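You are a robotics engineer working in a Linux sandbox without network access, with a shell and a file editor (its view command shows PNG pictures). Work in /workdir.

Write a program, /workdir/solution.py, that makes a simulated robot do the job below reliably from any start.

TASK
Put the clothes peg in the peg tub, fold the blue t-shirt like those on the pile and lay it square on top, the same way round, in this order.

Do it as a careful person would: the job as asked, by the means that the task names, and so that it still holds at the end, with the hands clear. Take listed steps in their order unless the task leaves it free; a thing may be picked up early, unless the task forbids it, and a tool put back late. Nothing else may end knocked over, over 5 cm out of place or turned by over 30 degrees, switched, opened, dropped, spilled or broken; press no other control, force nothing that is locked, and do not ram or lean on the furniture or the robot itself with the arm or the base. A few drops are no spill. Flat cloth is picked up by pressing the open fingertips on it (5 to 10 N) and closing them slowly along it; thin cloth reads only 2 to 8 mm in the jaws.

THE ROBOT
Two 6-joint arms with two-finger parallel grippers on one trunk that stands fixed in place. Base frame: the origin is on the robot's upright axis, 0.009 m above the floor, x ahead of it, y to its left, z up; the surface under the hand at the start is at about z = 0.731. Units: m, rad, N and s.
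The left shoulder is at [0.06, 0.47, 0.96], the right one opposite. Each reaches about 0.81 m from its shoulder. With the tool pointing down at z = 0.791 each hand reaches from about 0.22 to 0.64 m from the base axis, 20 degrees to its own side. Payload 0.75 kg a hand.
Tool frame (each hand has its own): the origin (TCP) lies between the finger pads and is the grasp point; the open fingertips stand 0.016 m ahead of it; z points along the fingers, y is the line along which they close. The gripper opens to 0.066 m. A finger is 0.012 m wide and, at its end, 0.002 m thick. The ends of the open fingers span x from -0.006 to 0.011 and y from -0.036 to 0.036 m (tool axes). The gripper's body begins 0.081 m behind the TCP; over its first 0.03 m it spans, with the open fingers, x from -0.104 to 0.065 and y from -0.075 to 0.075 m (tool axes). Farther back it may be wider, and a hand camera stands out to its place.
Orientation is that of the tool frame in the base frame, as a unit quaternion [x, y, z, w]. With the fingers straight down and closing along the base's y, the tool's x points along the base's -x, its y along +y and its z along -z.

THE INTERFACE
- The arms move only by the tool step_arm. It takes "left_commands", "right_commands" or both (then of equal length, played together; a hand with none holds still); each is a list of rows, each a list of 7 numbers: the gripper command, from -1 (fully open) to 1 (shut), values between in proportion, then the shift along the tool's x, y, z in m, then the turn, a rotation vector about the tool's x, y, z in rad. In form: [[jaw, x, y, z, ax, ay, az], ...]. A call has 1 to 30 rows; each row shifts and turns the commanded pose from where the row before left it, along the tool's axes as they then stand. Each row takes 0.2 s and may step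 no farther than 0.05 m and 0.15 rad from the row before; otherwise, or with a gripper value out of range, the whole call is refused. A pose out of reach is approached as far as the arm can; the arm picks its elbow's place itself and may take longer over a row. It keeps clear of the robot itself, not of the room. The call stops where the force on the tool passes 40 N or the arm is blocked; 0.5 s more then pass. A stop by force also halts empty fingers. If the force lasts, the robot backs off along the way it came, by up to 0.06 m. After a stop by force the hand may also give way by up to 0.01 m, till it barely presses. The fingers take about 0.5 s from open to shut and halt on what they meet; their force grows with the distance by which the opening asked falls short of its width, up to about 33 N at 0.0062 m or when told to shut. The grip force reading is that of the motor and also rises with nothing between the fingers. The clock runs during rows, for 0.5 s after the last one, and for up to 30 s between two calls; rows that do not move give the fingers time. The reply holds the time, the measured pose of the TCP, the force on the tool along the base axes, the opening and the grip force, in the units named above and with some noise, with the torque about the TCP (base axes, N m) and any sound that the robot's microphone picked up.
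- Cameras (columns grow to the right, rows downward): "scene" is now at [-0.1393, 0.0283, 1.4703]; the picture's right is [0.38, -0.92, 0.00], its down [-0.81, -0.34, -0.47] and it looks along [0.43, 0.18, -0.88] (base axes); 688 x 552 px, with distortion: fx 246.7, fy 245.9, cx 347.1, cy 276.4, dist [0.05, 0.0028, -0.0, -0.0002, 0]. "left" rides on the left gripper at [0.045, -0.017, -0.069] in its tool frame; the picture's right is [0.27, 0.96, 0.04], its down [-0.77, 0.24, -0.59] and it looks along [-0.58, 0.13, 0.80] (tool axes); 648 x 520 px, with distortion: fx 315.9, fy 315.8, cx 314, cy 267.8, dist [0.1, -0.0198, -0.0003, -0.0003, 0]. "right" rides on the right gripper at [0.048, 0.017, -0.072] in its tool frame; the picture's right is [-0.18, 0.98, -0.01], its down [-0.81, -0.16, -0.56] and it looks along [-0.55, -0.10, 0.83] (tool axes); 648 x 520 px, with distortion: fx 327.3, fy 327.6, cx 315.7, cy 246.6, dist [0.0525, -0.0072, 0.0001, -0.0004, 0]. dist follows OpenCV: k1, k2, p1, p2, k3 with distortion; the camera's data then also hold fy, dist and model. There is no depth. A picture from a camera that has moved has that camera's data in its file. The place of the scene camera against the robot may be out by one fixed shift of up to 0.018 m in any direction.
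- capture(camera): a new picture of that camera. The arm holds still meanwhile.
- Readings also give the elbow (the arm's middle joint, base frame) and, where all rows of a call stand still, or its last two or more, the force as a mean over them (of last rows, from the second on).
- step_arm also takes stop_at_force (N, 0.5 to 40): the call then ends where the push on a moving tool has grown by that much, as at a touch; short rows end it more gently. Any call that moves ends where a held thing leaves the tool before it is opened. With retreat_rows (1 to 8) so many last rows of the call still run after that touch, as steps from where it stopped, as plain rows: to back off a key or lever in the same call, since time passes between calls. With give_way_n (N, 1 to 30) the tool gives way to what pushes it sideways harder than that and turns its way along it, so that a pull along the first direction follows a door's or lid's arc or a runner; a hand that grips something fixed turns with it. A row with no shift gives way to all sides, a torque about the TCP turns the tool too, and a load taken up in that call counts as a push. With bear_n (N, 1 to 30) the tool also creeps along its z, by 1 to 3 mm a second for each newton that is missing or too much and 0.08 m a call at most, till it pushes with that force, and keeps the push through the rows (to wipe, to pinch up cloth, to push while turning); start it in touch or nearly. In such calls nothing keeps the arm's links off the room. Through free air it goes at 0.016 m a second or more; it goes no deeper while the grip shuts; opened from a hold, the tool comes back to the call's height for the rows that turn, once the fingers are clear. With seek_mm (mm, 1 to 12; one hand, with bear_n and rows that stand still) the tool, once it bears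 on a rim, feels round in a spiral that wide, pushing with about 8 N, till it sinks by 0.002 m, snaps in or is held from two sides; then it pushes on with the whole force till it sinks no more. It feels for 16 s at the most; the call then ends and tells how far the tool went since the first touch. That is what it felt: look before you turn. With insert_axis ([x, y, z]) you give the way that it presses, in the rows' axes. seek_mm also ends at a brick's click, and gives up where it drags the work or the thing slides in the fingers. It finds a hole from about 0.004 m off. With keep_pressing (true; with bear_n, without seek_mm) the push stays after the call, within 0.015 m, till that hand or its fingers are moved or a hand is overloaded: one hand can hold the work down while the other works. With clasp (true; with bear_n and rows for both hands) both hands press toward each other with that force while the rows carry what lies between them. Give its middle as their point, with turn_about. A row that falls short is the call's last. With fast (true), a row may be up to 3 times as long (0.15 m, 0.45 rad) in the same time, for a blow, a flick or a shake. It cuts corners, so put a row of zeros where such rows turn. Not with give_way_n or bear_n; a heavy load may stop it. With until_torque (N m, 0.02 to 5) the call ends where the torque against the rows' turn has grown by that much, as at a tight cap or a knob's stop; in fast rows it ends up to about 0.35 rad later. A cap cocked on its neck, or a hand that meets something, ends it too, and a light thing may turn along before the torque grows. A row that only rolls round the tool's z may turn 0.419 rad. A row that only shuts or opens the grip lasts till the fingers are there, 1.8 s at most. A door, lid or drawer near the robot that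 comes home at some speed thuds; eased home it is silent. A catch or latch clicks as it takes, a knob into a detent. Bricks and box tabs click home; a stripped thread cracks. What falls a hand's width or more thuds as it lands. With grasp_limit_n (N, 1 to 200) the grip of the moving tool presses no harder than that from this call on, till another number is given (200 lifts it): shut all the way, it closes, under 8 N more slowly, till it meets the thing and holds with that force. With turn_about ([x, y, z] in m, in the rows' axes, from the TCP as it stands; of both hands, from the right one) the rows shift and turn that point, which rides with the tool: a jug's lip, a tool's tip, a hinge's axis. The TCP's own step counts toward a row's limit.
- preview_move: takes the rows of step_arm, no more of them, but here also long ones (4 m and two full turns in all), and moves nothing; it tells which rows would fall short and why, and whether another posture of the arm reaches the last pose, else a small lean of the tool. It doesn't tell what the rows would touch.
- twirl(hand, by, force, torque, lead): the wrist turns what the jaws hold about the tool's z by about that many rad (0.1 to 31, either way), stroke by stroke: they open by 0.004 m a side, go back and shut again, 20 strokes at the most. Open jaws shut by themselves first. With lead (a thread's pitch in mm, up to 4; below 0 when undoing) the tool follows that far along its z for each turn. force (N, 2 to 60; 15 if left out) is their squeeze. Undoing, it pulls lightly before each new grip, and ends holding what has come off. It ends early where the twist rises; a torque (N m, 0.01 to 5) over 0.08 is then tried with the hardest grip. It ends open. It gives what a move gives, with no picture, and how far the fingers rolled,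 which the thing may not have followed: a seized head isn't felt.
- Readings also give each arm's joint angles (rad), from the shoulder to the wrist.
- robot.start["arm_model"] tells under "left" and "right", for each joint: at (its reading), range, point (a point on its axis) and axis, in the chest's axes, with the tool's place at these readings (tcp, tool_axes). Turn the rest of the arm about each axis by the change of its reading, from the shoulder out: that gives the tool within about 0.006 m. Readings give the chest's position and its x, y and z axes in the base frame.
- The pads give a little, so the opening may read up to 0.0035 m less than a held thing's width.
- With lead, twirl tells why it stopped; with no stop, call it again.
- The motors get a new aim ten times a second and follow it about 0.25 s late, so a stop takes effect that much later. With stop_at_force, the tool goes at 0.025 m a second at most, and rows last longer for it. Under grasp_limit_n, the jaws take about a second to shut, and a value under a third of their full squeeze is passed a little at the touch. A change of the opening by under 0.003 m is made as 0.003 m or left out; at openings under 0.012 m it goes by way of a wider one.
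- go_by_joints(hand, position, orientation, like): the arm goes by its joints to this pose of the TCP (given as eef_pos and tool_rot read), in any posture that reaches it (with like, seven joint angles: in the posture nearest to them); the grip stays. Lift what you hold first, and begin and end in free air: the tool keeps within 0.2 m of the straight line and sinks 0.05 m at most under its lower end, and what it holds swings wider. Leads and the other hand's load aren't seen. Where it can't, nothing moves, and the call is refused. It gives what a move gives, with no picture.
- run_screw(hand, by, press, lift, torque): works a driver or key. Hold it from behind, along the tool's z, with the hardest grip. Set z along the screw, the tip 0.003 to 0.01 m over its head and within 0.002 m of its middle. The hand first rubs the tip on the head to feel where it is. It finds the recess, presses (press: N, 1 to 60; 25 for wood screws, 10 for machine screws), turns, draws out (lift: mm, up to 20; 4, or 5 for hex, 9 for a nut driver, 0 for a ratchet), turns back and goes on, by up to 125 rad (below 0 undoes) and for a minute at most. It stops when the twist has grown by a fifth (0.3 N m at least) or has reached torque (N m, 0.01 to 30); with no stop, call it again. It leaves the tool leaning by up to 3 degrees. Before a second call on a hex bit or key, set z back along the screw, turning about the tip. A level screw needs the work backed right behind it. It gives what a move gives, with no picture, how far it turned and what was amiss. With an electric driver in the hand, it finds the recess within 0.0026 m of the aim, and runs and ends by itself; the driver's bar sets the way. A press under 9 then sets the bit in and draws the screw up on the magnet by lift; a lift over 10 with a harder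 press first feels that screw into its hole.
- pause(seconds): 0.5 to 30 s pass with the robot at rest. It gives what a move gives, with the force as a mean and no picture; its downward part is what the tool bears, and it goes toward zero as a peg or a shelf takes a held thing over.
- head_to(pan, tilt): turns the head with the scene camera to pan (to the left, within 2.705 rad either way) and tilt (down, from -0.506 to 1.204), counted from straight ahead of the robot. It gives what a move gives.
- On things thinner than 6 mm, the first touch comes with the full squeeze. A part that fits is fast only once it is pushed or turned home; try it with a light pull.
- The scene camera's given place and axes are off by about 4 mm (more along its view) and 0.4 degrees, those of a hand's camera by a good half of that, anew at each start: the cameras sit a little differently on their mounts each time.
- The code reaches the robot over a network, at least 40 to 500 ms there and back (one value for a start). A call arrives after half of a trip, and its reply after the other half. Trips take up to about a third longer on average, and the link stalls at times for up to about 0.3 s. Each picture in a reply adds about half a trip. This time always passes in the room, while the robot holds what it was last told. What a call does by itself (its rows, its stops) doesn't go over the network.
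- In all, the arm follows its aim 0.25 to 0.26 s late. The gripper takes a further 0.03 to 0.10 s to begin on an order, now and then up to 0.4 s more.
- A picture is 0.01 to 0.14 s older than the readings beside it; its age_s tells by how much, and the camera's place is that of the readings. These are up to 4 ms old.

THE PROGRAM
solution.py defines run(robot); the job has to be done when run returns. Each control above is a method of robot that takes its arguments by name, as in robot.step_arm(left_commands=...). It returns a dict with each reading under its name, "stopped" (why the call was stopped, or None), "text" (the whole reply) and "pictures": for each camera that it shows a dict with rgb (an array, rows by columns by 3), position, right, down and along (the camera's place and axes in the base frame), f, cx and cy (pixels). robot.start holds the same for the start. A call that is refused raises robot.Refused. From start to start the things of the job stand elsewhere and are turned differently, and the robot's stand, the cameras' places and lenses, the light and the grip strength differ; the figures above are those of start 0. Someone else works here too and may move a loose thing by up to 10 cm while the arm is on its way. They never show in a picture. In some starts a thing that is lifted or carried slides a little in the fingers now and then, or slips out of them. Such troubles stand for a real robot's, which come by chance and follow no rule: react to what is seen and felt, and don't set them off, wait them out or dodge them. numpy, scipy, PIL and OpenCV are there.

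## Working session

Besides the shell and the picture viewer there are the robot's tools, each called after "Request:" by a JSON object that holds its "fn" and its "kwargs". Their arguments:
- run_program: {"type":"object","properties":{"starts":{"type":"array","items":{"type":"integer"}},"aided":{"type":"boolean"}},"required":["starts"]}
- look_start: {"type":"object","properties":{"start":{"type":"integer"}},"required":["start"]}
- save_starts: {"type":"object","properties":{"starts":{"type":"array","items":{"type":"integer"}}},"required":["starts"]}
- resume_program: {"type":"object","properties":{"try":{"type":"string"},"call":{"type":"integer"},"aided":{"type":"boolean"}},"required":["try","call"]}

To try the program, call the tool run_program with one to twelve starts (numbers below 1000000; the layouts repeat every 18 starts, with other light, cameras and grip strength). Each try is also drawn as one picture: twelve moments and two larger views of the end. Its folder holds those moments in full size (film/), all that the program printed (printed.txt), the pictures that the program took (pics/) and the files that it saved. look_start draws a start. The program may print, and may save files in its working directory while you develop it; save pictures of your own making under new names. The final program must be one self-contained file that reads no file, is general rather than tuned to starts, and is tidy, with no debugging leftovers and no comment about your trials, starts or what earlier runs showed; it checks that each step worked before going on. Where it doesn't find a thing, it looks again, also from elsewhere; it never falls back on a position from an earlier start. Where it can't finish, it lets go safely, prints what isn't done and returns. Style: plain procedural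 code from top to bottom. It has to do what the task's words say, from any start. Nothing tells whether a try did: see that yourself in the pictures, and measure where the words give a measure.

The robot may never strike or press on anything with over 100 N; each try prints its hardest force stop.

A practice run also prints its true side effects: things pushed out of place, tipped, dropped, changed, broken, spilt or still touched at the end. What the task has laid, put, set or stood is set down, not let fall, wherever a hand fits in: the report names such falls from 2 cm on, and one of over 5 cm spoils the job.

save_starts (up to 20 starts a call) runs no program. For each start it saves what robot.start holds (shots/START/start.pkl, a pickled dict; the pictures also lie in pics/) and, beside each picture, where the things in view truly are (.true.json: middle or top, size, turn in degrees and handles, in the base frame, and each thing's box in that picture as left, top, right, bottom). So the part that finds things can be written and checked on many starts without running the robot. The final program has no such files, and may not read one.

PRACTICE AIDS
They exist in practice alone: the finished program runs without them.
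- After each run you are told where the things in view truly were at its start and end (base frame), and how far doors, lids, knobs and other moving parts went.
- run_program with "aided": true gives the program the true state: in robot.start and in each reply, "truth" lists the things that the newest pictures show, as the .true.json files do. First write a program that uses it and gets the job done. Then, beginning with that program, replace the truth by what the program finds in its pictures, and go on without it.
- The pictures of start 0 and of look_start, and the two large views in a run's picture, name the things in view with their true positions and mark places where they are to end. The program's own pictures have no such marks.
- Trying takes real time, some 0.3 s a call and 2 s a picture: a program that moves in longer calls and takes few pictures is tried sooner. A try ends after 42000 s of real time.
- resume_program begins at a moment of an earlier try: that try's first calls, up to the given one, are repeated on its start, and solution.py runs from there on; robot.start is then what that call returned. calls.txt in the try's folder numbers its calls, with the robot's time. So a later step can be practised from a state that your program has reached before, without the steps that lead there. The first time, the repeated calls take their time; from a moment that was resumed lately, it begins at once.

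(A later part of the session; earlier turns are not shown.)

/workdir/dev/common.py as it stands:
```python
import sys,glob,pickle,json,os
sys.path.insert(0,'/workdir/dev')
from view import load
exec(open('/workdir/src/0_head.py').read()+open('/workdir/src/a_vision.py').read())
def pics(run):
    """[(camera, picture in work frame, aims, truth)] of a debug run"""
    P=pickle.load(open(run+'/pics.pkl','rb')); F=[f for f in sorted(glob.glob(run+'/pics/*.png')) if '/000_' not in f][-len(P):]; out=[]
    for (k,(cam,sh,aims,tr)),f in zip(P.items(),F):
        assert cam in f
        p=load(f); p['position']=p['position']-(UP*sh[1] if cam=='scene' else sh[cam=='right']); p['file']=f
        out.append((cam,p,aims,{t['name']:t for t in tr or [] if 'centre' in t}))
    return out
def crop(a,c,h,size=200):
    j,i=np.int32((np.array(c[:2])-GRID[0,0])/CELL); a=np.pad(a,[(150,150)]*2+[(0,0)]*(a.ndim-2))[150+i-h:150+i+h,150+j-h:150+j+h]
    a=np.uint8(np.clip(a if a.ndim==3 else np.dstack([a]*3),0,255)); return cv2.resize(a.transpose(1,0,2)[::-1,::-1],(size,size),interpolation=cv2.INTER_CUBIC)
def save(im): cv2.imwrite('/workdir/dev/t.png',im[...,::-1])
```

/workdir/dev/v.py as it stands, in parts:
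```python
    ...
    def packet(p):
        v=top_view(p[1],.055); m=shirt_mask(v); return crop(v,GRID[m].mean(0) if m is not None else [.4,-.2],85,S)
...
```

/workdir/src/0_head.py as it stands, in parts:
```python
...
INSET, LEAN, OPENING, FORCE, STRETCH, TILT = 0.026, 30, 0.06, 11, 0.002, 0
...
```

View /workdir/dev/t.png

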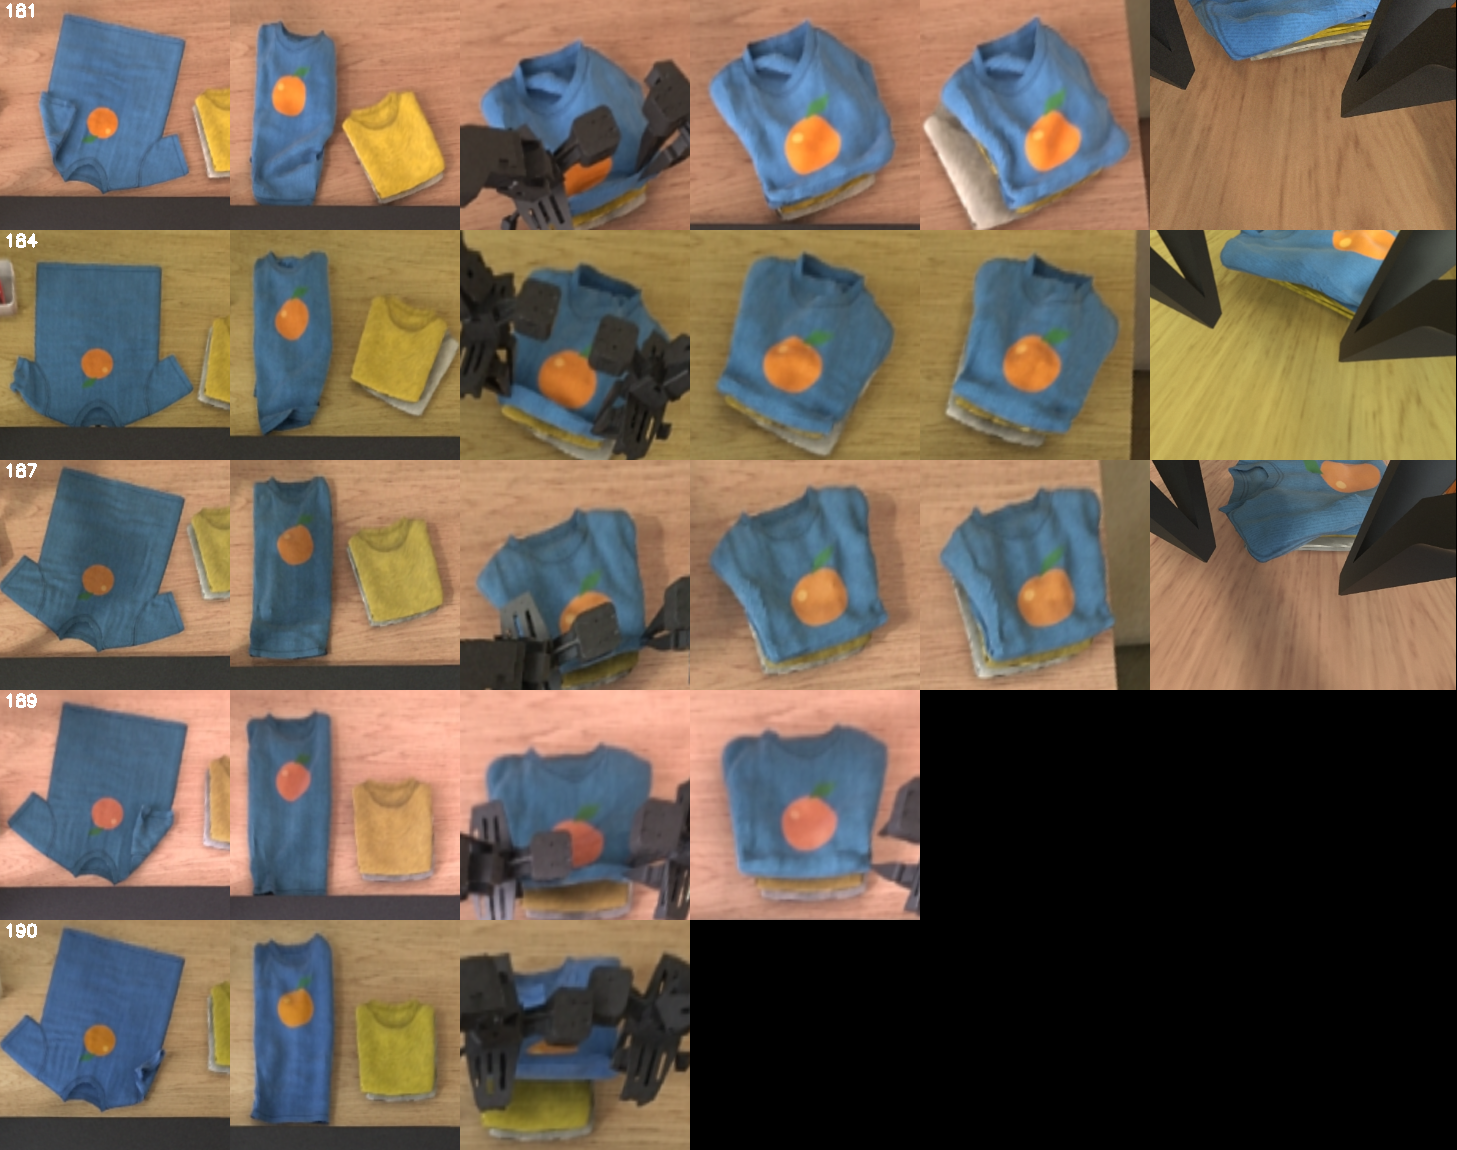

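```bash
cd /workdir
for s in 181 184; do sed -n '/mark peg/,/mark strip/p' runs/021_start$s/log.txt | grep -v -E "^ *[0-9]+ carry.* l " | cut -c1-120 | tail -n 19; done; grep -h pushed runs/02[01]*/log.txt | cut -c1-100
```

```text
pose right [ 0.598 -0.114] -13 0 35
 68 press  t 95 l [249, -31, 0] e [-3, 3, -5] ln10 Fz 9.2 mx0.08 w 44.3 [ 0.8 -0.3]
 68 press  t 98 r [599, -115, -7] e [1, -1, 0] ln35 Fz 8.3 mx0.14 w 44.5 [ 0.8 -0.3]
 69 close  t104 l [249, -35, -1] e [-3, 0, -6] ln10 Fz 11.2 mx-0.12 w 3.1
 69 close  t104 r [597, -114, -9] e [-1, 0, -2] ln35 Fz 5.6 mx-0.01 w 0.0
 70 raise  t105 l [249, -34, 12] e [-3, 0, -8] ln10 Fz -1.2 mx0.03 w 3.1
 70 raise  t105 r [598, -113, 16] e [0, 1, -4] ln35 Fz -2.4 mx-0.01 w 0.0
 76 press  t110 r [597, -115, -7] e [-1, -1, -3] ln37 Fz 11.7 mx0.19 w 44.1 [1.4]
 77 close  t111 r [595, -112, -10] e [-4, 2, -6] ln37 Fz 9.5 mx-0.03 w 0.0
 78 raise  t112 r [595, -116, 12] e [-4, -2, -8] ln35 Fz -0.7 mx-0.03 w 0.0
 87 press  t120 r [600, -112, -7] e [2, 2, 6] ln35 Fz 10.2 mx0.11 w 44.6 [-0.5]
 88 close  t122 r [600, -110, -8] e [2, 4, 5] ln35 Fz 8.0 mx0.02 w 1.8
 89 raise  t124 r [599, -113, 19] e [1, 1, -1] ln35 Fz -1.3 mx0.06 w 1.8
 91 carry  t132 r [441, -176, 407] e [1, 4, 7] ln13 Fz 2.1 mx-0.02 w 1.8
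 92 carry  t136 r [257, 163, 385] e [7, -2, 5] ln52 Fz 0.1 mx0.05 w 1.8
 93 carry  t139 r [253, -33, 149] e [3, 2, 4] ln0 Fz 0.3 mx-0.03 w 1.8
 94 carry  t142 r [256, 166, 26] e [6, 1, 6] ln24 Fz 0.2 mx0.05 w 1.8
101 pushed t160 r [377, -255, 15] e [6, -6, 2] ln25 Fz 7.6 mx-0.18 w 65.8
mark strip 104 t 150.7 wall 626
mark peg 57 t 99.8 wall 176
shirt [0.639 0.042] 180.3 0.97 0.84 reach 0.685
pose left [ 0.245 -0.056] 0 0 -5
pose right [ 0.601 -0.054] 0 5 35
 67 press  t112 l [242, -53, 2] e [-4, 2, -3] ln5 Fz 9.6 mx0.14 w 44.5 [1.2 0.9]
 67 press  t117 r [601, -50, -5] e [1, 4, 2] ln36 Fz 10.3 mx0.19 w 44.8 [1.2 0.9]
 68 close  t123 l [243, -55, 1] e [-3, 1, -4] ln5 Fz 7.4 mx0.00 w 3.0
 68 close  t123 r [600, -49, -6] e [-1, 5, 1] ln36 Fz 9.8 mx-0.04 w 2.3
 69 raise  t124 l [242, -51, 10] e [-3, 4, -10] ln5 Fz -2.1 mx0.04 w 3.0
 69 raise  t124 r [601, -51, 16] e [0, 2, -4] ln35 Fz -0.7 mx0.01 w 2.3
 71 carry  t133 r [446, -178, 400] e [6, 1, 0] ln12 Fz 2.6 mx-0.00 w 2.3
 72 carry  t137 r [256, 163, 376] e [6, -2, -4] ln49 Fz -0.4 mx0.03 w 2.3
 73 carry  t141 r [255, -33, 146] e [5, 2, 1] ln0 Fz -0.5 mx-0.00 w 2.3
 74 carry  t144 r [258, 166, 26] e [8, 1, 6] ln20 Fz 0.4 mx0.01 w 2.3
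 81 pushed t164 r [375, -256, 21] e [13, -5, 8] ln25 Fz 15.5 mx-0.08 w 65.7
mark strip 84 t 154.2 wall 504
 80 pushed t144 r [401, -253, 17] e [6, -1, 4] ln25 Fz 3.6 mx-0.04 w 66.0
 99 pushed t189 r [386, -209, 18] e [0, 9, 5] ln8 Fz 4.8 mx0.23 w 66.0
 79 pushed t146 r [371, -258, 19] e [9, -4, 6] ln25 Fz 7.8 mx-0.05 w 65.5
 98 pushed t194 r [361, -244, 13] e [0, 3, 0] ln8 Fz -1.9 mx-0.02 w 65.8
 75 pushed t137 r [375, -262, 14] e [1, -3, 1] ln25 Fz 2.5 mx-0.08 w 65.7
 94 pushed t184 r [355, -313, 11] e [0, -1, -2] ln8 Fz -1.2 mx0.06 w 65.7
 81 pushed t149 r [355, -250, 11] e [6, 1, -2] ln25 Fz 2.0 mx0.02 w 65.7
101 pushed t197 r [331, -321, 10] e [0, 0, -3] ln8 Fz -1.7 mx0.02 w 65.9
101 pushed t160 r [377, -255, 15] e [6, -6, 2] ln25 Fz 7.6 mx-0.18 w 65.8
123 pushed t210 r [356, -208, 15] e [0, 8, 2] ln8 Fz 3.3 mx-0.15 w 66.0
 81 pushed t164 r [375, -256, 21] e [13, -5, 8] ln25 Fz 15.5 mx-0.08 w 65.7
104 pushed t226 r [384, -228, 13] e [1, 3, 0] ln8 Fz -0.4 mx0.03 w 66.1
 76 pushed t148 r [425, -238, 9] e [-1, -1, -4] ln25 Fz -1.3 mx-0.01 w 65.6
 99 pushed t203 r [442, -212, 10] e [-1, 1, -3] ln8 Fz 0.0 mx0.02 w 65.9
 80 pushed t146 r [394, -251, 18] e [2, -1, 5] ln25 Fz 0.5 mx-0.01 w 66.0
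 76 pushed t139 r [408, -251, 19] e [11, -2, 6] ln25 Fz 4.2 mx0.18 w 66.0
```

```bash
cd /workdir && wc -l src/*.py dev/*.py
```

```text
   64 src/0_head.py
  188 src/a_vision.py
  203 src/b_motion.py
  148 src/c_peg.py
  221 src/d_fold.py
   59 src/z_debug.py
   10 dev/b.py
   16 dev/common.py
   36 dev/dry.py
   20 dev/kin.py
   39 dev/lib0.py
   69 dev/lib1.py
  235 dev/lib2.py
  255 dev/lib3.py
    5 dev/mk.py
   33 dev/ov.py
   71 dev/planB.py
   16 dev/planC.py
   17 dev/planD.py
   14 dev/planH.py
   58 dev/planQ.py
   41 dev/planU.py
   25 dev/sag.py
   16 dev/stiff.py
   24 dev/tv.py
   15 dev/v.py
   43 dev/view.py
 1941 total
```

```bash
cd /workdir && cat src/0_head.py src/a_vision.py
```

```text
"""Puts the clothes peg in its tub, folds the blue t-shirt and lays it on the pile."""

import re

import cv2
import numpy as np
from scipy import ndimage, optimize
from scipy.spatial.transform import Rotation

RED, GREEN, BLUE = 0, 1, 2
UP = np.array([0.0, 0.0, 1.0])

CELL = 0.002
GRID = np.stack(np.meshgrid(np.arange(0.10, 0.90, CELL), np.arange(-0.70, 0.70, CELL)), axis=-1)
WORK_AREA = (GRID[..., 0] > 0.22) & (GRID[..., 0] < 0.80) & (np.abs(GRID[..., 1]) < 0.54)

# Left halves of the things' outlines, as (along, across) in metres.
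TUB_OUTLINE = np.array([[-0.0545, 0], [-0.0545, 0.04], [-0.049, 0.0455], [0.049, 0.0455], [0.0545, 0.04], [0.0545, 0]])
PILE_OUTLINE = np.array([[-0.109, 0], [-0.105, 0.07], [-0.095, 0.084], [0.088, 0.09], [0.1, 0.065], [0.11, 0.05],
                         [0.097, 0.028], [0.093, 0]])
SHIRT_OUTLINE = np.array([[0, 0], [0, 0.166], [0.265, 0.166], [0.25, 0.203], [0.34, 0.26], [0.405, 0.15],
                          [0.44, 0.072], [0.455, 0.057], [0.435, 0]])
TUB_HEIGHT, PILE_HEIGHT, CLOTH = 0.04, 0.041, 0.003
PRINT_PLACE = (0.27, 0)
ROUGH_TABLE_HEIGHT = 0.74

UPPER_ARM, FOREARM, HAND, FINGERTIP = 0.3058, 0.3, 0.2157, 0.016
MOST_STRETCH, MOST_SHOULDER_PITCH = 0.591, 1.378
JOINT_FRICTION = np.array([0.004, 0.010, 0.010])
FINGERS_DOWN = Rotation.from_quat([0, 1, 0, 0])
WIDE = 0.066
GRIPPER_BODY = np.array([[x, side * y, z] for x, y in ((0.065, 0.075), (-0.03, 0.075), (-0.104, 0.03))
                         for side in (1, -1) for z in (-0.097, -0.136)])
HEAD_POSE = {"pan": 0.0, "tilt": 0.95}

PEG_GRIP_HEIGHT = 0.005
SHARED_SPOT = np.array([0.4, 0.0])
SHOULDER_GRIP, HEM_GRIP = (0.405, 0.098), (0.04, 0.098)
SLIDE_SPOTS = ((0.34, -0.09), (0.09, 0.12))
STRIP_EDGE = 0.165
SIDE_FOLD_PATH = ((0.02, 0.33), (0.17, 0.155), (0.2, 0.145), (0.11, 0.13), (0.04, 0.07), (0, 0.02))
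PILE_WORK_SPOT = np.array([0.36, -0.155])
COLLAR_HALF = 0.225
HALF_FOLD_PATH = ((0.145, 0.17), (0.08, 0.165), (0, 0.11), (-0.055, 0.055), (-0.085, 0.02))
INSET, LEAN, OPENING, FORCE, STRETCH, TILT = 0.026, 30, 0.06, 11, 0.002, 0


def direction(heading):
    return np.array([np.cos(np.radians(heading)), np.sin(np.radians(heading))])


def heading_of(vector):
    return np.degrees(np.arctan2(vector[1], vector[0]))


def turned(points, heading):
    cos, sin = direction(heading)
    return np.asarray(points) @ np.array([[cos, sin], [-sin, cos]])


def mirrored(half_outline):
    return np.vstack([half_outline, half_outline[::-1] * [1, -1]])


# ---------------------------------------------------------------- seeing

def top_view(picture, height):
    """The picture redrawn on the level plane at this height; columns run along x, rows along y."""
    rays = np.dstack([GRID, np.full(GRID.shape[:2], height)]) - picture["position"]
    depth = np.maximum(rays @ picture["along"], 1e-3)
    x, y = rays @ picture["right"] / depth, rays @ picture["down"] / depth
    radius2 = np.minimum(x * x + y * y, 3.5)
    gain = 1 + picture["dist"][0] * radius2 + picture["dist"][1] * radius2 ** 2
    columns = np.float32(x * gain * picture["f"] + picture["cx"])
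    rows = np.float32(y * gain * picture["fy"] + picture["cy"])
    rgb = cv2.GaussianBlur(np.float32(picture["rgb"]), (0, 0), 0.5)
    return cv2.remap(rgb, columns, rows, cv2.INTER_LINEAR) + 1


def tint(view, more, less):
    """How far one colour channel outweighs another, from -1 to 1, whatever the brightness."""
    return (view[..., more] - view[..., less]) / (view[..., more] + view[..., less])


def sample(image, points):
    """Values of a top view's map at points in metres."""
    cells = (np.asarray(points) - GRID[0, 0]) / CELL
    return ndimage.map_coordinates(np.float32(image), [cells[..., 1], cells[..., 0]], order=1, mode="nearest")


def within(point, radius):
    return np.linalg.norm(GRID - point[:2], axis=-1) < radius


def largest(mask):
    labels, count = ndimage.label(mask)
    return labels == 1 + np.argmax(np.bincount(labels.ravel())[1:]) if count else mask


def table_colour(view):
    bare = WORK_AREA & (tint(view, BLUE, RED) < -0.05) & (view.sum(-1) > 120)
    return np.median(view[bare], axis=0)


def shirt_mask(view):
    """Where the blue shirt lies, with its print."""
    blueness = tint(view, BLUE, RED)
    core = largest(ndimage.binary_opening((blueness > 0.12) & (view[..., BLUE] > 45), iterations=2))
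    if core.sum() * CELL ** 2 < 0.008:
        return None
    half_covered = tint(np.median(view[core], axis=0) + table_colour(view), BLUE, RED)
    mask = ndimage.binary_dilation(core, iterations=3) & (blueness > half_covered)
    return ndimage.binary_fill_holes(mask)


def find_print(view, area):
    """The middle of the shirt's round orange print, from its border with the blue."""
    blueness = tint(view, BLUE, RED)
    orange = (blueness < -0.2) & (tint(view, RED, GREEN) > 0.1) & (view[..., RED] > 50) & area
    orange = largest(ndimage.binary_opening(orange, iterations=2))
    rim = orange & ~ndimage.binary_erosion(orange) & ndimage.binary_dilation(blueness > 0.15, iterations=5)
    points = GRID[rim]
    if len(points) < 45:
        return None
    fit = optimize.least_squares(lambda c: np.linalg.norm(points - c[:2], axis=1) - c[2],
                                 [*points.mean(0), 0.04], loss="cauchy", f_scale=0.0015)
    return fit.x[:2] if 0.03 < fit.x[2] < 0.05 and np.median(np.abs(fit.fun)) < 0.002 else None


def on_shirt(shirt, points):
    """Table places of points given from the hem's middle: toward the collar, and to the left of that."""
    return shirt["hem"] + turned(np.asarray(points) * shirt["scale"], shirt["heading"])


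def find_shirt(view):
    """Fits the outline of a flat t-shirt to the blue area."""
    mask = shirt_mask(view)
    if mask is None:
        return None
    outside = (ndimage.distance_transform_edt(~mask) - ndimage.distance_transform_edt(mask)) * CELL
    corners = mirrored(SHIRT_OUTLINE)
    outline = np.vstack([np.linspace(a, b, int(np.linalg.norm(b - a) / 0.01) + 1, endpoint=False)
                         for a, b in zip(corners, corners[1:])])
    outline = outline[outline[:, 0] < 0.42]

    def as_shirt(values):
        return {"hem": values[:2], "heading": values[2], "scale": values[3], "mask": mask, "outside": outside}

    def gaps(values):
        return np.append(sample(outside, on_shirt(as_shirt(values), outline)), 0.1 * (values[3] - 1))

    middle, units, fits = GRID[mask].mean(0), np.array([1, 1, 300, 3]), []
    for headings in np.arange(-44, 316, 4).reshape(6, -1):
        values = min((np.array([*(middle - 0.23 * direction(heading)), heading, 1]) for heading in headings),
                     key=lambda guess: np.abs(gaps(guess)).sum())
        for tolerance in (0.01, 0.003):
            fit = optimize.least_squares(lambda change: gaps(values + (change - 1) * units), np.ones(4),
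                                         loss="cauchy", f_scale=tolerance, diff_step=5e-4, x_scale=0.01, max_nfev=30)
            values = values + (fit.x - 1) * units
        fits.append({**as_shirt(values), "match": np.mean(np.abs(fit.fun) < 0.006)})
    return max(fits, key=lambda shirt: shirt["match"])


def find_peg(view, area):
    """A thin red thing of a peg's length: its middle and the heading of its long side."""
    redness = np.maximum(tint(view, RED, GREEN), -0.05) * (view[..., RED] > 40)
    redness = cv2.morphologyEx(redness, cv2.MORPH_TOPHAT, cv2.getStructuringElement(cv2.MORPH_ELLIPSE, (19, 19)))
    found = []
    for _ in range(5):
        peak = np.argmax(cv2.blur(redness, (3, 3)) * area)
        level, around = redness.flat[peak], within(GRID.reshape(-1, 2)[peak], 0.09)
        if level < 0.15:
            break
        labels, _ = ndimage.label(ndimage.binary_closing((redness > 0.38 * level) & around, iterations=3))
        blob = labels == labels.flat[peak]
        area = area & ~ndimage.binary_dilation(blob, iterations=3)
        if blob.sum() < 100:
            continue
        heading = (heading_of(np.linalg.eigh(np.cov(GRID[blob].T))[1][:, 1]) + 90) % 180 - 90
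        low, high = np.percentile(turned(GRID[blob], -heading), [0.5, 99.5], axis=0)
        length, width = high - low
        if 0.05 < length < 0.1 and 0.01 < width < 0.5 * length:
            found.append((level - 10 * abs(length - 0.072), heading, turned((low + high) / 2, heading)))
    if not found:
        return None
    _, heading, middle = max(found, key=lambda entry: entry[0])
    return {"middle": middle, "heading": heading}


def draw_template(outline, foot_shift, wall_level):
    """How a thing shows in a top view at the height of its top, with the walls that face the camera."""
    half = int((np.linalg.norm(outline, axis=1).max() + np.linalg.norm(foot_shift) + 0.015) / CELL)
    top, foot = (np.int32(np.round(4 * (points / CELL + half) + 1.5)) for points in (outline, outline + foot_shift))
    fine = np.zeros((8 * half + 4, 8 * half + 4), np.float32)
    cv2.fillConvexPoly(fine, cv2.convexHull(np.vstack([top, foot])), wall_level)
    cv2.fillPoly(fine, [top], 1.0)
    template = cv2.resize(fine, None, fx=0.25, fy=0.25, interpolation=cv2.INTER_AREA)
    weight = cv2.dilate(np.float32(template > 0), cv2.getStructuringElement(cv2.MORPH_ELLIPSE, (15, 15)))
    return cv2.GaussianBlur(template, (0, 0), 1), weight


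def find_shape(score, area, half_outline, headings, lens, wall_height=0.0, wall_level=0.0):
    """Where an outline best explains a score map; lens is the camera's place, its z counted from the thing's top."""
    outline = mirrored(half_outline)
    length, width = np.ptp(outline, axis=0)
    inner, outer = (cv2.blur(score, (int(side / CELL),) * 2) for side in (0.8 * width, 1.7 * length))
    blobs = (inner - outer) * area
    padded = cv2.copyMakeBorder(score, 150, 150, 150, 150, cv2.BORDER_REPLICATE)

    def match(near, heading, scale, reach):
        foot_shift = (lens[:2] - near) * wall_height / (lens[2] + wall_height)
        template, weight = draw_template(turned(outline * scale, heading), foot_shift, wall_level)
        column, row = np.int32(np.round((near - GRID[0, 0]) / CELL)) + 150
        span = len(template) // 2 + reach
        window = padded[row - span:row + span + 1, column - span:column + span + 1]
        result = cv2.matchTemplate(window, template, cv2.TM_CCOEFF_NORMED, mask=weight)
        _, quality, _, cell = cv2.minMaxLoc(np.where(np.abs(result) <= 1, result, 0))
        middle = GRID[0, 0] + CELL * (np.array([column, row]) - 150 + cell - reach)
        return {"match": quality, "middle": middle, "heading": heading, "scale": scale}

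    def best(shapes):
        return max(shapes, key=lambda shape: shape["match"])

    shapes = []
    for _ in range(3):
        near = GRID.reshape(-1, 2)[np.argmax(blobs)]
        blobs = blobs * ~within(near, width)
        shapes += [match(near, heading, (1, 1), 15) for heading in headings]
    shape = best(shapes)
    for step in (3, 1):
        shape = best(match(shape["middle"], shape["heading"] + step * k, shape["scale"], 3) for k in range(-3, 4))
        shape = best(match(shape["middle"], shape["heading"], (along, across), 3)
                     for along in (0.96, 1, 1.04) for across in (0.96, 1, 1.04))
    return shape if shape["match"] > 0.7 else None


def find_tub(picture, area=WORK_AREA):
    view = top_view(picture, TUB_HEIGHT)
    blueness = tint(view, BLUE, RED)
    paleness = np.clip(blueness - tint(table_colour(view), BLUE, RED), -0.03, 0.35)
    paleness[ndimage.binary_dilation(blueness > 0.15, iterations=4)] = 0
    lens = picture["position"] - UP * TUB_HEIGHT
    return find_shape(paleness, area, TUB_OUTLINE, range(-90, 90, 10), lens, TUB_HEIGHT, 0.55)


def find_pile(picture):
    """The pile's yellow top shirt; its heading points to the collar."""
    view = top_view(picture, PILE_HEIGHT - 0.006)
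    yellowness = np.clip(tint(view, GREEN, BLUE) - tint(table_colour(view), GREEN, BLUE), 0, 0.5)
    return find_shape(yellowness, WORK_AREA, PILE_OUTLINE, range(-180, 180, 6), picture["position"])
```

```bash
cd /workdir && cat src/b_motion.py src/c_peg.py
```

```text
# ---------------------------------------------------------------- moving
# A pose is [x, y, z, yaw, lean_x, lean_y]: the middle of the fingertips as the scene camera places it, with z
# counted from the table, then the hand's turn about the vertical and the lean of its fingers in degrees.

def pose(point, height, yaw=0.0, lean=0.0):
    return np.array([point[0], point[1], height, yaw, *(lean * direction(yaw))])


def raised(aim, by):
    return aim + [0, 0, by, 0, 0, 0]


def rotation_of(aim):
    lean = Rotation.from_rotvec(np.radians([aim[5], -aim[4], 0]))
    return lean * Rotation.from_rotvec(np.radians([0, 0, aim[3]])) * FINGERS_DOWN


def from_shoulder(arm, point):
    return point[:2] + arm["shift"][:2] - arm["shoulder"][:2]


def wrist_of(arm, aims):
    """The wrist's place, counted from the shoulder."""
    lean = np.radians(aims[..., 4:])
    angle = np.linalg.norm(lean, axis=-1, keepdims=True)
    fingers = np.concatenate([lean * np.sinc(angle / np.pi), -np.cos(angle)], axis=-1)
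    return aims[..., :3] + arm["shift"] - HAND * fingers - arm["shoulder"]


def joint_angles(wrist):
    """The arm's swing, the upper arm's pitch from the vertical and the elbow's bend."""
    span = np.linalg.norm(wrist, axis=-1)
    at_shoulder = np.arccos(np.clip((UPPER_ARM ** 2 + span ** 2 - FOREARM ** 2) / (2 * UPPER_ARM * span), -1, 1))
    at_elbow = np.arccos(np.clip((UPPER_ARM ** 2 + FOREARM ** 2 - span ** 2) / (2 * UPPER_ARM * FOREARM), -1, 1))
    swing = np.arctan2(wrist[..., 1], wrist[..., 0])
    return np.stack([swing, np.arccos(wrist[..., 2] / span) - at_shoulder, np.pi - at_elbow], axis=-1)


def reachable(arm, aims):
    wrist = wrist_of(arm, aims)
    return (np.linalg.norm(wrist, axis=-1) < MOST_STRETCH) & (joint_angles(wrist)[..., 1] < MOST_SHOULDER_PITCH)


def into_reach(arm, aim):
    """The pose, leaning away from the shoulder as far as the reach demands, and drawn in if that is not enough."""
    outward = direction(heading_of(from_shoulder(arm, aim)))
    options = aim + np.outer(np.arange(0, 85, 0.5), [0, 0, 0, 0, *outward])
    for _ in range(100):
        if reachable(arm, options).any():
            return options[np.argmax(reachable(arm, options))]
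        options[:, :2] -= 0.003 * outward
        if _ == 2: log("    ! drawn in", arm["side"], aim.round(3))  #DBG
    return aim


def command_for(arm, aim):
    """The TCP pose to ask for, so that the soft joints come to rest at this pose and press as wanted."""
    aim = into_reach(arm, aim)
    rotation, tip, wrist = rotation_of(aim), aim[:3] + arm["shift"] - arm["shoulder"], wrist_of(arm, aim)
    angles = joint_angles(wrist)
    arm["slack"] = np.clip(arm["slack"] + (angles - arm.get("angles", angles)) / 0.008, -1, 1)
    arm["angles"] = angles
    outward = np.array([np.cos(angles[0]), np.sin(angles[0]), 0])
    sideways = np.cross(UP, outward)
    elbow = UPPER_ARM * (np.sin(angles[1]) * outward + np.cos(angles[1]) * UP)
    upper_lever, fore_lever = elbow @ outward, (wrist - elbow) @ outward
    extra = JOINT_FRICTION * arm["slack"] - [0, 0.048 * upper_lever + 0.04 * fore_lever, 0.048 * fore_lever]
    extra += arm["push"] * np.array([0, tip @ outward / 265, (tip - elbow) @ outward / 227])
    position = tip - rotation.apply(UP * FINGERTIP)
    for pivot, vector in ((wrist, np.cross(UP, tip - wrist) * arm["push"] / 100), (elbow, sideways * extra[2]),
                          (0, sideways * extra[1] + UP * extra[0])):
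        turn = Rotation.from_rotvec(vector)
        position, rotation = pivot + turn.apply(position - pivot), turn * rotation
    return position + arm["shoulder"], rotation


def reading(arm, name):
    return np.array(arm["reply"][f"{arm['side']}_{name}"])


def tool_pose(arm):
    return reading(arm, "eef_pos"), Rotation.from_quat(reading(arm, "tool_rot"))


def fingertips(arm):
    position, rotation = tool_pose(arm)
    return position + rotation.apply(UP * FINGERTIP) - arm["shift"]


def holds(arm):
    return reading(arm, "gripper_width") > 0.0008


def new_arm(robot, side):
    sign = 1 if side == "left" else -1
    arm = {"robot": robot, "side": side, "sign": sign, "shoulder": np.array([0.06, 0.47 * sign, 0.96]),
           "shift": UP * ROUGH_TABLE_HEIGHT, "reply": robot.start, "opening": WIDE, "slack": 0, "push": 0}
    arm["aim"] = np.append(fingertips(arm), [0, 0, 0])
    arm["command"] = command_for(arm, arm["aim"])[0], FINGERS_DOWN
    return arm


def rows_to(arms, aims):
    """The rows, as many for each hand, that take the commanded poses on to these aims."""
    goals = [command_for(arm, aim) for arm, aim in zip(arms, aims)]
    shifts = [goal[0] - arm["command"][0] for arm, goal in zip(arms, goals)]
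    turns = [(arm["command"][1].inv() * goal[1]).as_rotvec() for arm, goal in zip(arms, goals)]
    count = 1 + int(max(np.linalg.norm(shifts, axis=1).max() / 0.0495, np.linalg.norm(turns, axis=1).max() / 0.149))
    rows = []
    for arm, goal, shift, turn in zip(arms, goals, shifts, turns):
        axes = arm["command"][1] * Rotation.from_rotvec(np.outer(np.arange(count) / count, turn))
        jaw = float(np.clip(1 - 2 * arm["opening"] / WIDE, -1, 1))
        rows.append([[jaw, *step, *(turn / count).tolist()] for step in axes.inv().apply(shift / count).tolist()])
        arm["command"] = goal
    return list(zip(*rows))


def move(arms, path, step=0.04, opening=None):
    """Takes the hands along a path whose every entry holds a pose for each of them."""
    aims, last = [], np.array([arm["aim"] for arm in arms])
    for goal in np.reshape(path, (-1, len(arms), 6)):
        change = goal - last
        count = max(np.linalg.norm(change[:, :3], axis=1).max() / step, np.linalg.norm(change[:, 3:], axis=1).max() / 7)
        aims += list(np.linspace(last, goal, int(count) + 2)[1:])
        last = goal
    for arm in arms:
        arm["opening"] = arm["opening"] if opening is None else opening
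    done, setbacks = 0, 0
    while done < len(aims):
        rows, reached = [], []
        while done < len(aims) and len(rows) < 24:
            new_rows = rows_to(arms, aims[done])
            done += 1
            rows, reached = rows + new_rows, reached + [done] * len(new_rows)
        commands = {f"{arm['side']}_commands": [row[k] for row in rows[:30]] for k, arm in enumerate(arms)}
        reply = arms[0]["robot"].step_arm(**commands)
        cut_short = re.search(r"(stopped in|out of reach.*?) row (\d+)", reply["text"])
        if cut_short:
            done, setbacks = reached[max(0, min(int(cut_short[2]), len(rows)) - 1)], setbacks + 1
        for arm, aim in zip(arms, aims[done - 1]):
            arm["reply"], arm["aim"] = reply, aim
            if reply["stopped"]:
                arm["command"] = tool_pose(arm)
            elif cut_short or len(rows) > 30:
                arm["command"] = command_for(arm, aim)
                trim(arm, 1.0)
        note(arms, reply)  #DBG
        if setbacks > 6 or re.search("force on the tool passed|was blocked", reply["text"]):
            raise RuntimeError("an arm could not go its way")


def trim(arm, turn_share=0.3):
    """Makes the next move good for what the hand now lacks of its aim."""
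    aim = into_reach(arm, arm["aim"])
    turn = Rotation.from_rotvec((tool_pose(arm)[1] * rotation_of(aim).inv()).as_rotvec() * turn_share)
    arm["command"] = arm["command"][0] + fingertips(arm) - aim[:3], turn * arm["command"][1]


def set_jaws(arms, opening):
    move(arms, [arm["aim"] for arm in arms], opening=opening)


def rise(arms, by):
    for arm in arms:
        arm["push"] = 0
    move(arms, [raised(arm["aim"], by) for arm in arms])


def press(arms, force):
    """Lowers the hovering fingertips until they press on the table with about this force."""
    free = [np.clip(reading(arm, "ft_force")[2], -1, 3) for arm in arms]
    for arm in arms:
        trim(arm)
        arm["push"] = 0.7 * force
    move(arms, [raised(arm["aim"], 0.008 - arm["aim"][2]) for arm in arms], step=0.01)
    for _ in range(12):
        light = [arm for arm, zero in zip(arms, free) if reading(arm, "ft_force")[2] - zero < 0.8 * force]
        if not light:
            show("press", arms, np.round(free, 1))  #DBG
            return
        move(light, [raised(arm["aim"], -0.003) for arm in light])
    raise RuntimeError("the fingers did not find the table")


def park(arms):
    """Takes the hands up and out of the scene camera's view."""
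    homes = [pose((0.36, 0.51 * arm["sign"]), 0.25) for arm in arms]
    ways = [0.75 * arm["aim"] + 0.25 * home for arm, home in zip(arms, homes)]
    move(arms, [[raised(way, max(0, 0.2 - way[2])) for way in ways], homes], step=0.047)


def capture(arm):
    """A picture from the hand's camera, placed in the frame of the poses."""
    picture = arm["robot"].capture(camera=arm["side"])["pictures"][arm["side"]]
    return {**picture, "position": picture["position"] - arm["shift"]}


def look(arms):
    """A picture from the scene camera, placed in the frame of the poses."""
    picture = arms[0]["robot"].capture(camera="scene")["pictures"]["scene"]
    return {**picture, "position": picture["position"] - UP * arms[1]["shift"]}


def seek(arms, name, finder):
    """What the finder makes of a scene picture; it looks again from other sides where that is nothing."""
    found = finder(look(arms))
    for pan, tilt in ((0.35, 1.1), (-0.35, 0.8)):
        if found is None:
            log("    ! looking again for", name)  #DBG
            park(arms)
            arms[0]["robot"].head_to(pan=pan, tilt=tilt)
            found = finder(look(arms))
            arms[0]["robot"].head_to(**HEAD_POSE)
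    if found is None:
        raise RuntimeError(f"the {name} was not found")
    return found


def calibrate(arm, arms):
    """Ties the hand's readings to the table by a touch, and to the scene camera by the shirt's print."""
    for _ in range(3):
        scene = look(arms)
        view = top_view(scene, CLOTH)
        mask = shirt_mask(view)
        if mask is None:
            mask = seek(arms, "blue t-shirt", lambda picture: shirt_mask(top_view(picture, CLOTH)))
        spot = find_print(view, mask)
        hover = pose(GRID[mask].mean(0) if spot is None else spot, 0.028, -50 * arm["sign"], 10)
        move([arm], [raised(hover, 0.1), hover], opening=WIDE)
        close_up = capture(arm)
        press([arm], 6)
        error = UP * (fingertips(arm) - 0.002)
        arm["shift"], arm["aim"] = arm["shift"] + error, raised(arm["aim"], -error[2])
        rise([arm], 0.08)
        area = within(hover, 0.08)
        by_scene = find_print(top_view(scene, CLOTH + error[2] * (arm is arms[1])), area)
        by_hand = find_print(top_view(close_up, CLOTH + error[2]), area)
        log("cal", arm["side"], arm["shift"][2].round(4), by_scene, by_hand)  #DBG
        if by_scene is not None and by_hand is not None and np.linalg.norm(by_hand - by_scene) < 0.035:
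            arm["shift"][:2] += by_hand - by_scene
            arm["aim"] = arm["aim"] - [*(by_hand - by_scene), 0, 0, 0, 0]
            return
        park([arm])


# ---------------------------------------------------------------- the peg

def peg_pose(arm, middle, heading, height):
    """A pose across the peg, leaning along it no more than the reach demands."""
    bearing = heading_of(from_shoulder(arm, middle))
    yaw = bearing + (heading - bearing + 90) % 180 - 90
    options = np.array([pose(middle, height, yaw, lean) for lean in range(36)])
    return options[np.argmax(reachable(arm, options))]


def pick_peg(arm, peg, ground):
    """Takes the peg from a surface of this height, by the hand's own camera; tells whether it is held."""
    move([arm], peg_pose(arm, peg["middle"], peg["heading"], 0.11), opening=WIDE)
    for _ in range(4):
        hover = peg_pose(arm, peg["middle"], peg["heading"], 0.045)
        move([arm], hover)
        peg = find_peg(top_view(capture(arm), ground + 0.012), within(hover, 0.14))
        log("peg", arm["side"], hover.round(3), peg)  #DBG
        if peg is None:
            break
        if np.linalg.norm(peg["middle"] - hover[:2]) < 0.012:
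            trim(arm)
            grasp = peg_pose(arm, peg["middle"], peg["heading"], ground + PEG_GRIP_HEIGHT)
            move([arm], [raised(grasp, 0.025), grasp], step=0.015, opening=0.05)
            set_jaws([arm], 0)
            show("peg", [arm])  #DBG
            break
    rise([arm], 0.07)
    show("peg up", [arm])  #DBG
    return 0.006 < reading(arm, "gripper_width") < 0.035


def hand_over_peg(arm, view):
    """Sets the peg down crosswise on a plain spot that both hands reach."""
    room = ndimage.distance_transform_edt(tint(view, BLUE, RED) > 0.12) + 1
    spot = GRID.reshape(-1, 2)[np.argmax(room * within(SHARED_SPOT, 0.06))]
    aim = pose(spot, CLOTH + PEG_GRIP_HEIGHT, -90 * arm["sign"], np.linalg.norm(arm["aim"][4:]))
    move([arm], [raised(aim, 0.07), raised(aim, 0.02), aim])
    set_jaws([arm], 0.04)
    rise([arm], 0.05)


def lower_into_tub(arms, tub):
    """Lays the peg that the left hand holds on the floor of the tub; tells whether it was let go."""
    left = arms[0]
    for _ in range(3):
        move([left], peg_pose(left, tub["middle"], tub["heading"], 0.155))
        tub = seek(arms, "peg tub", find_tub)
        log("tub", left["aim"], tub)  #DBG
        if np.linalg.norm(tub["middle"] - left["aim"][:2]) < 0.015:
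            break
    aim = peg_pose(left, tub["middle"], tub["heading"], PEG_GRIP_HEIGHT + 0.004)
    move([left], [raised(aim, 0.14), raised(aim, TUB_HEIGHT + 0.012)])
    trim(left)
    free = reading(left, "ft_force")[2]
    move([left], raised(aim, TUB_HEIGHT - 0.016), step=0.01)
    show("rim", [left], free)  #DBG
    if reading(left, "ft_force")[2] - free > 4:
        rise([left], 0.1)
        return False
    move([left], aim, step=0.012)
    show("in tub", [left])  #DBG
    set_jaws([left], reading(left, "gripper_width") + 0.014)
    rise([left], 0.06)
    move([left], raised(aim, 0.1), opening=WIDE)
    return True


def lies_in_tub(peg, tub):
    return peg is not None and np.all(np.abs(turned(peg["middle"] - tub["middle"], -tub["heading"])) < (0.032, 0.032))


def holds_peg(arm):
    return arm["opening"] == 0 and holds(arm)


def put_peg_in_tub(arms):
    left, right = arms
    for _ in range(8):
        picture = look(arms)
        tub = find_tub(picture) or seek(arms, "peg tub", find_tub)
        outside = WORK_AREA & ~within(tub["middle"], 0.05)
        peg = None if holds_peg(left) else find_peg(top_view(picture, 0.012), outside)
        if peg is not None:
            cloth = shirt_mask(top_view(picture, CLOTH))
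            arm = left if np.linalg.norm(from_shoulder(left, peg["middle"])) < 0.66 else right
            picked = pick_peg(arm, peg, 0 if cloth is None else CLOTH * sample(cloth, [peg["middle"]])[0])
            if picked and arm is right:
                hand_over_peg(right, top_view(picture, CLOTH))
            if not picked or arm is right:
                park([arm])
                continue
            rise([left], 0.07)
        if not holds_peg(left):
            move([left], [peg_pose(left, tub["middle"], tub["heading"], height) for height in (0.16, 0.11)], opening=WIDE)
        elif not lower_into_tub(arms, tub):
            continue
        peg = find_peg(top_view(capture(left), 0.015), within(left["aim"], 0.06))
        rise([left], 0.05)
        park([left])
        log("inside", peg)  #DBG
        if lies_in_tub(peg, seek(arms, "peg tub", find_tub)):
            return
    raise RuntimeError("the peg could not be put in the tub")
```

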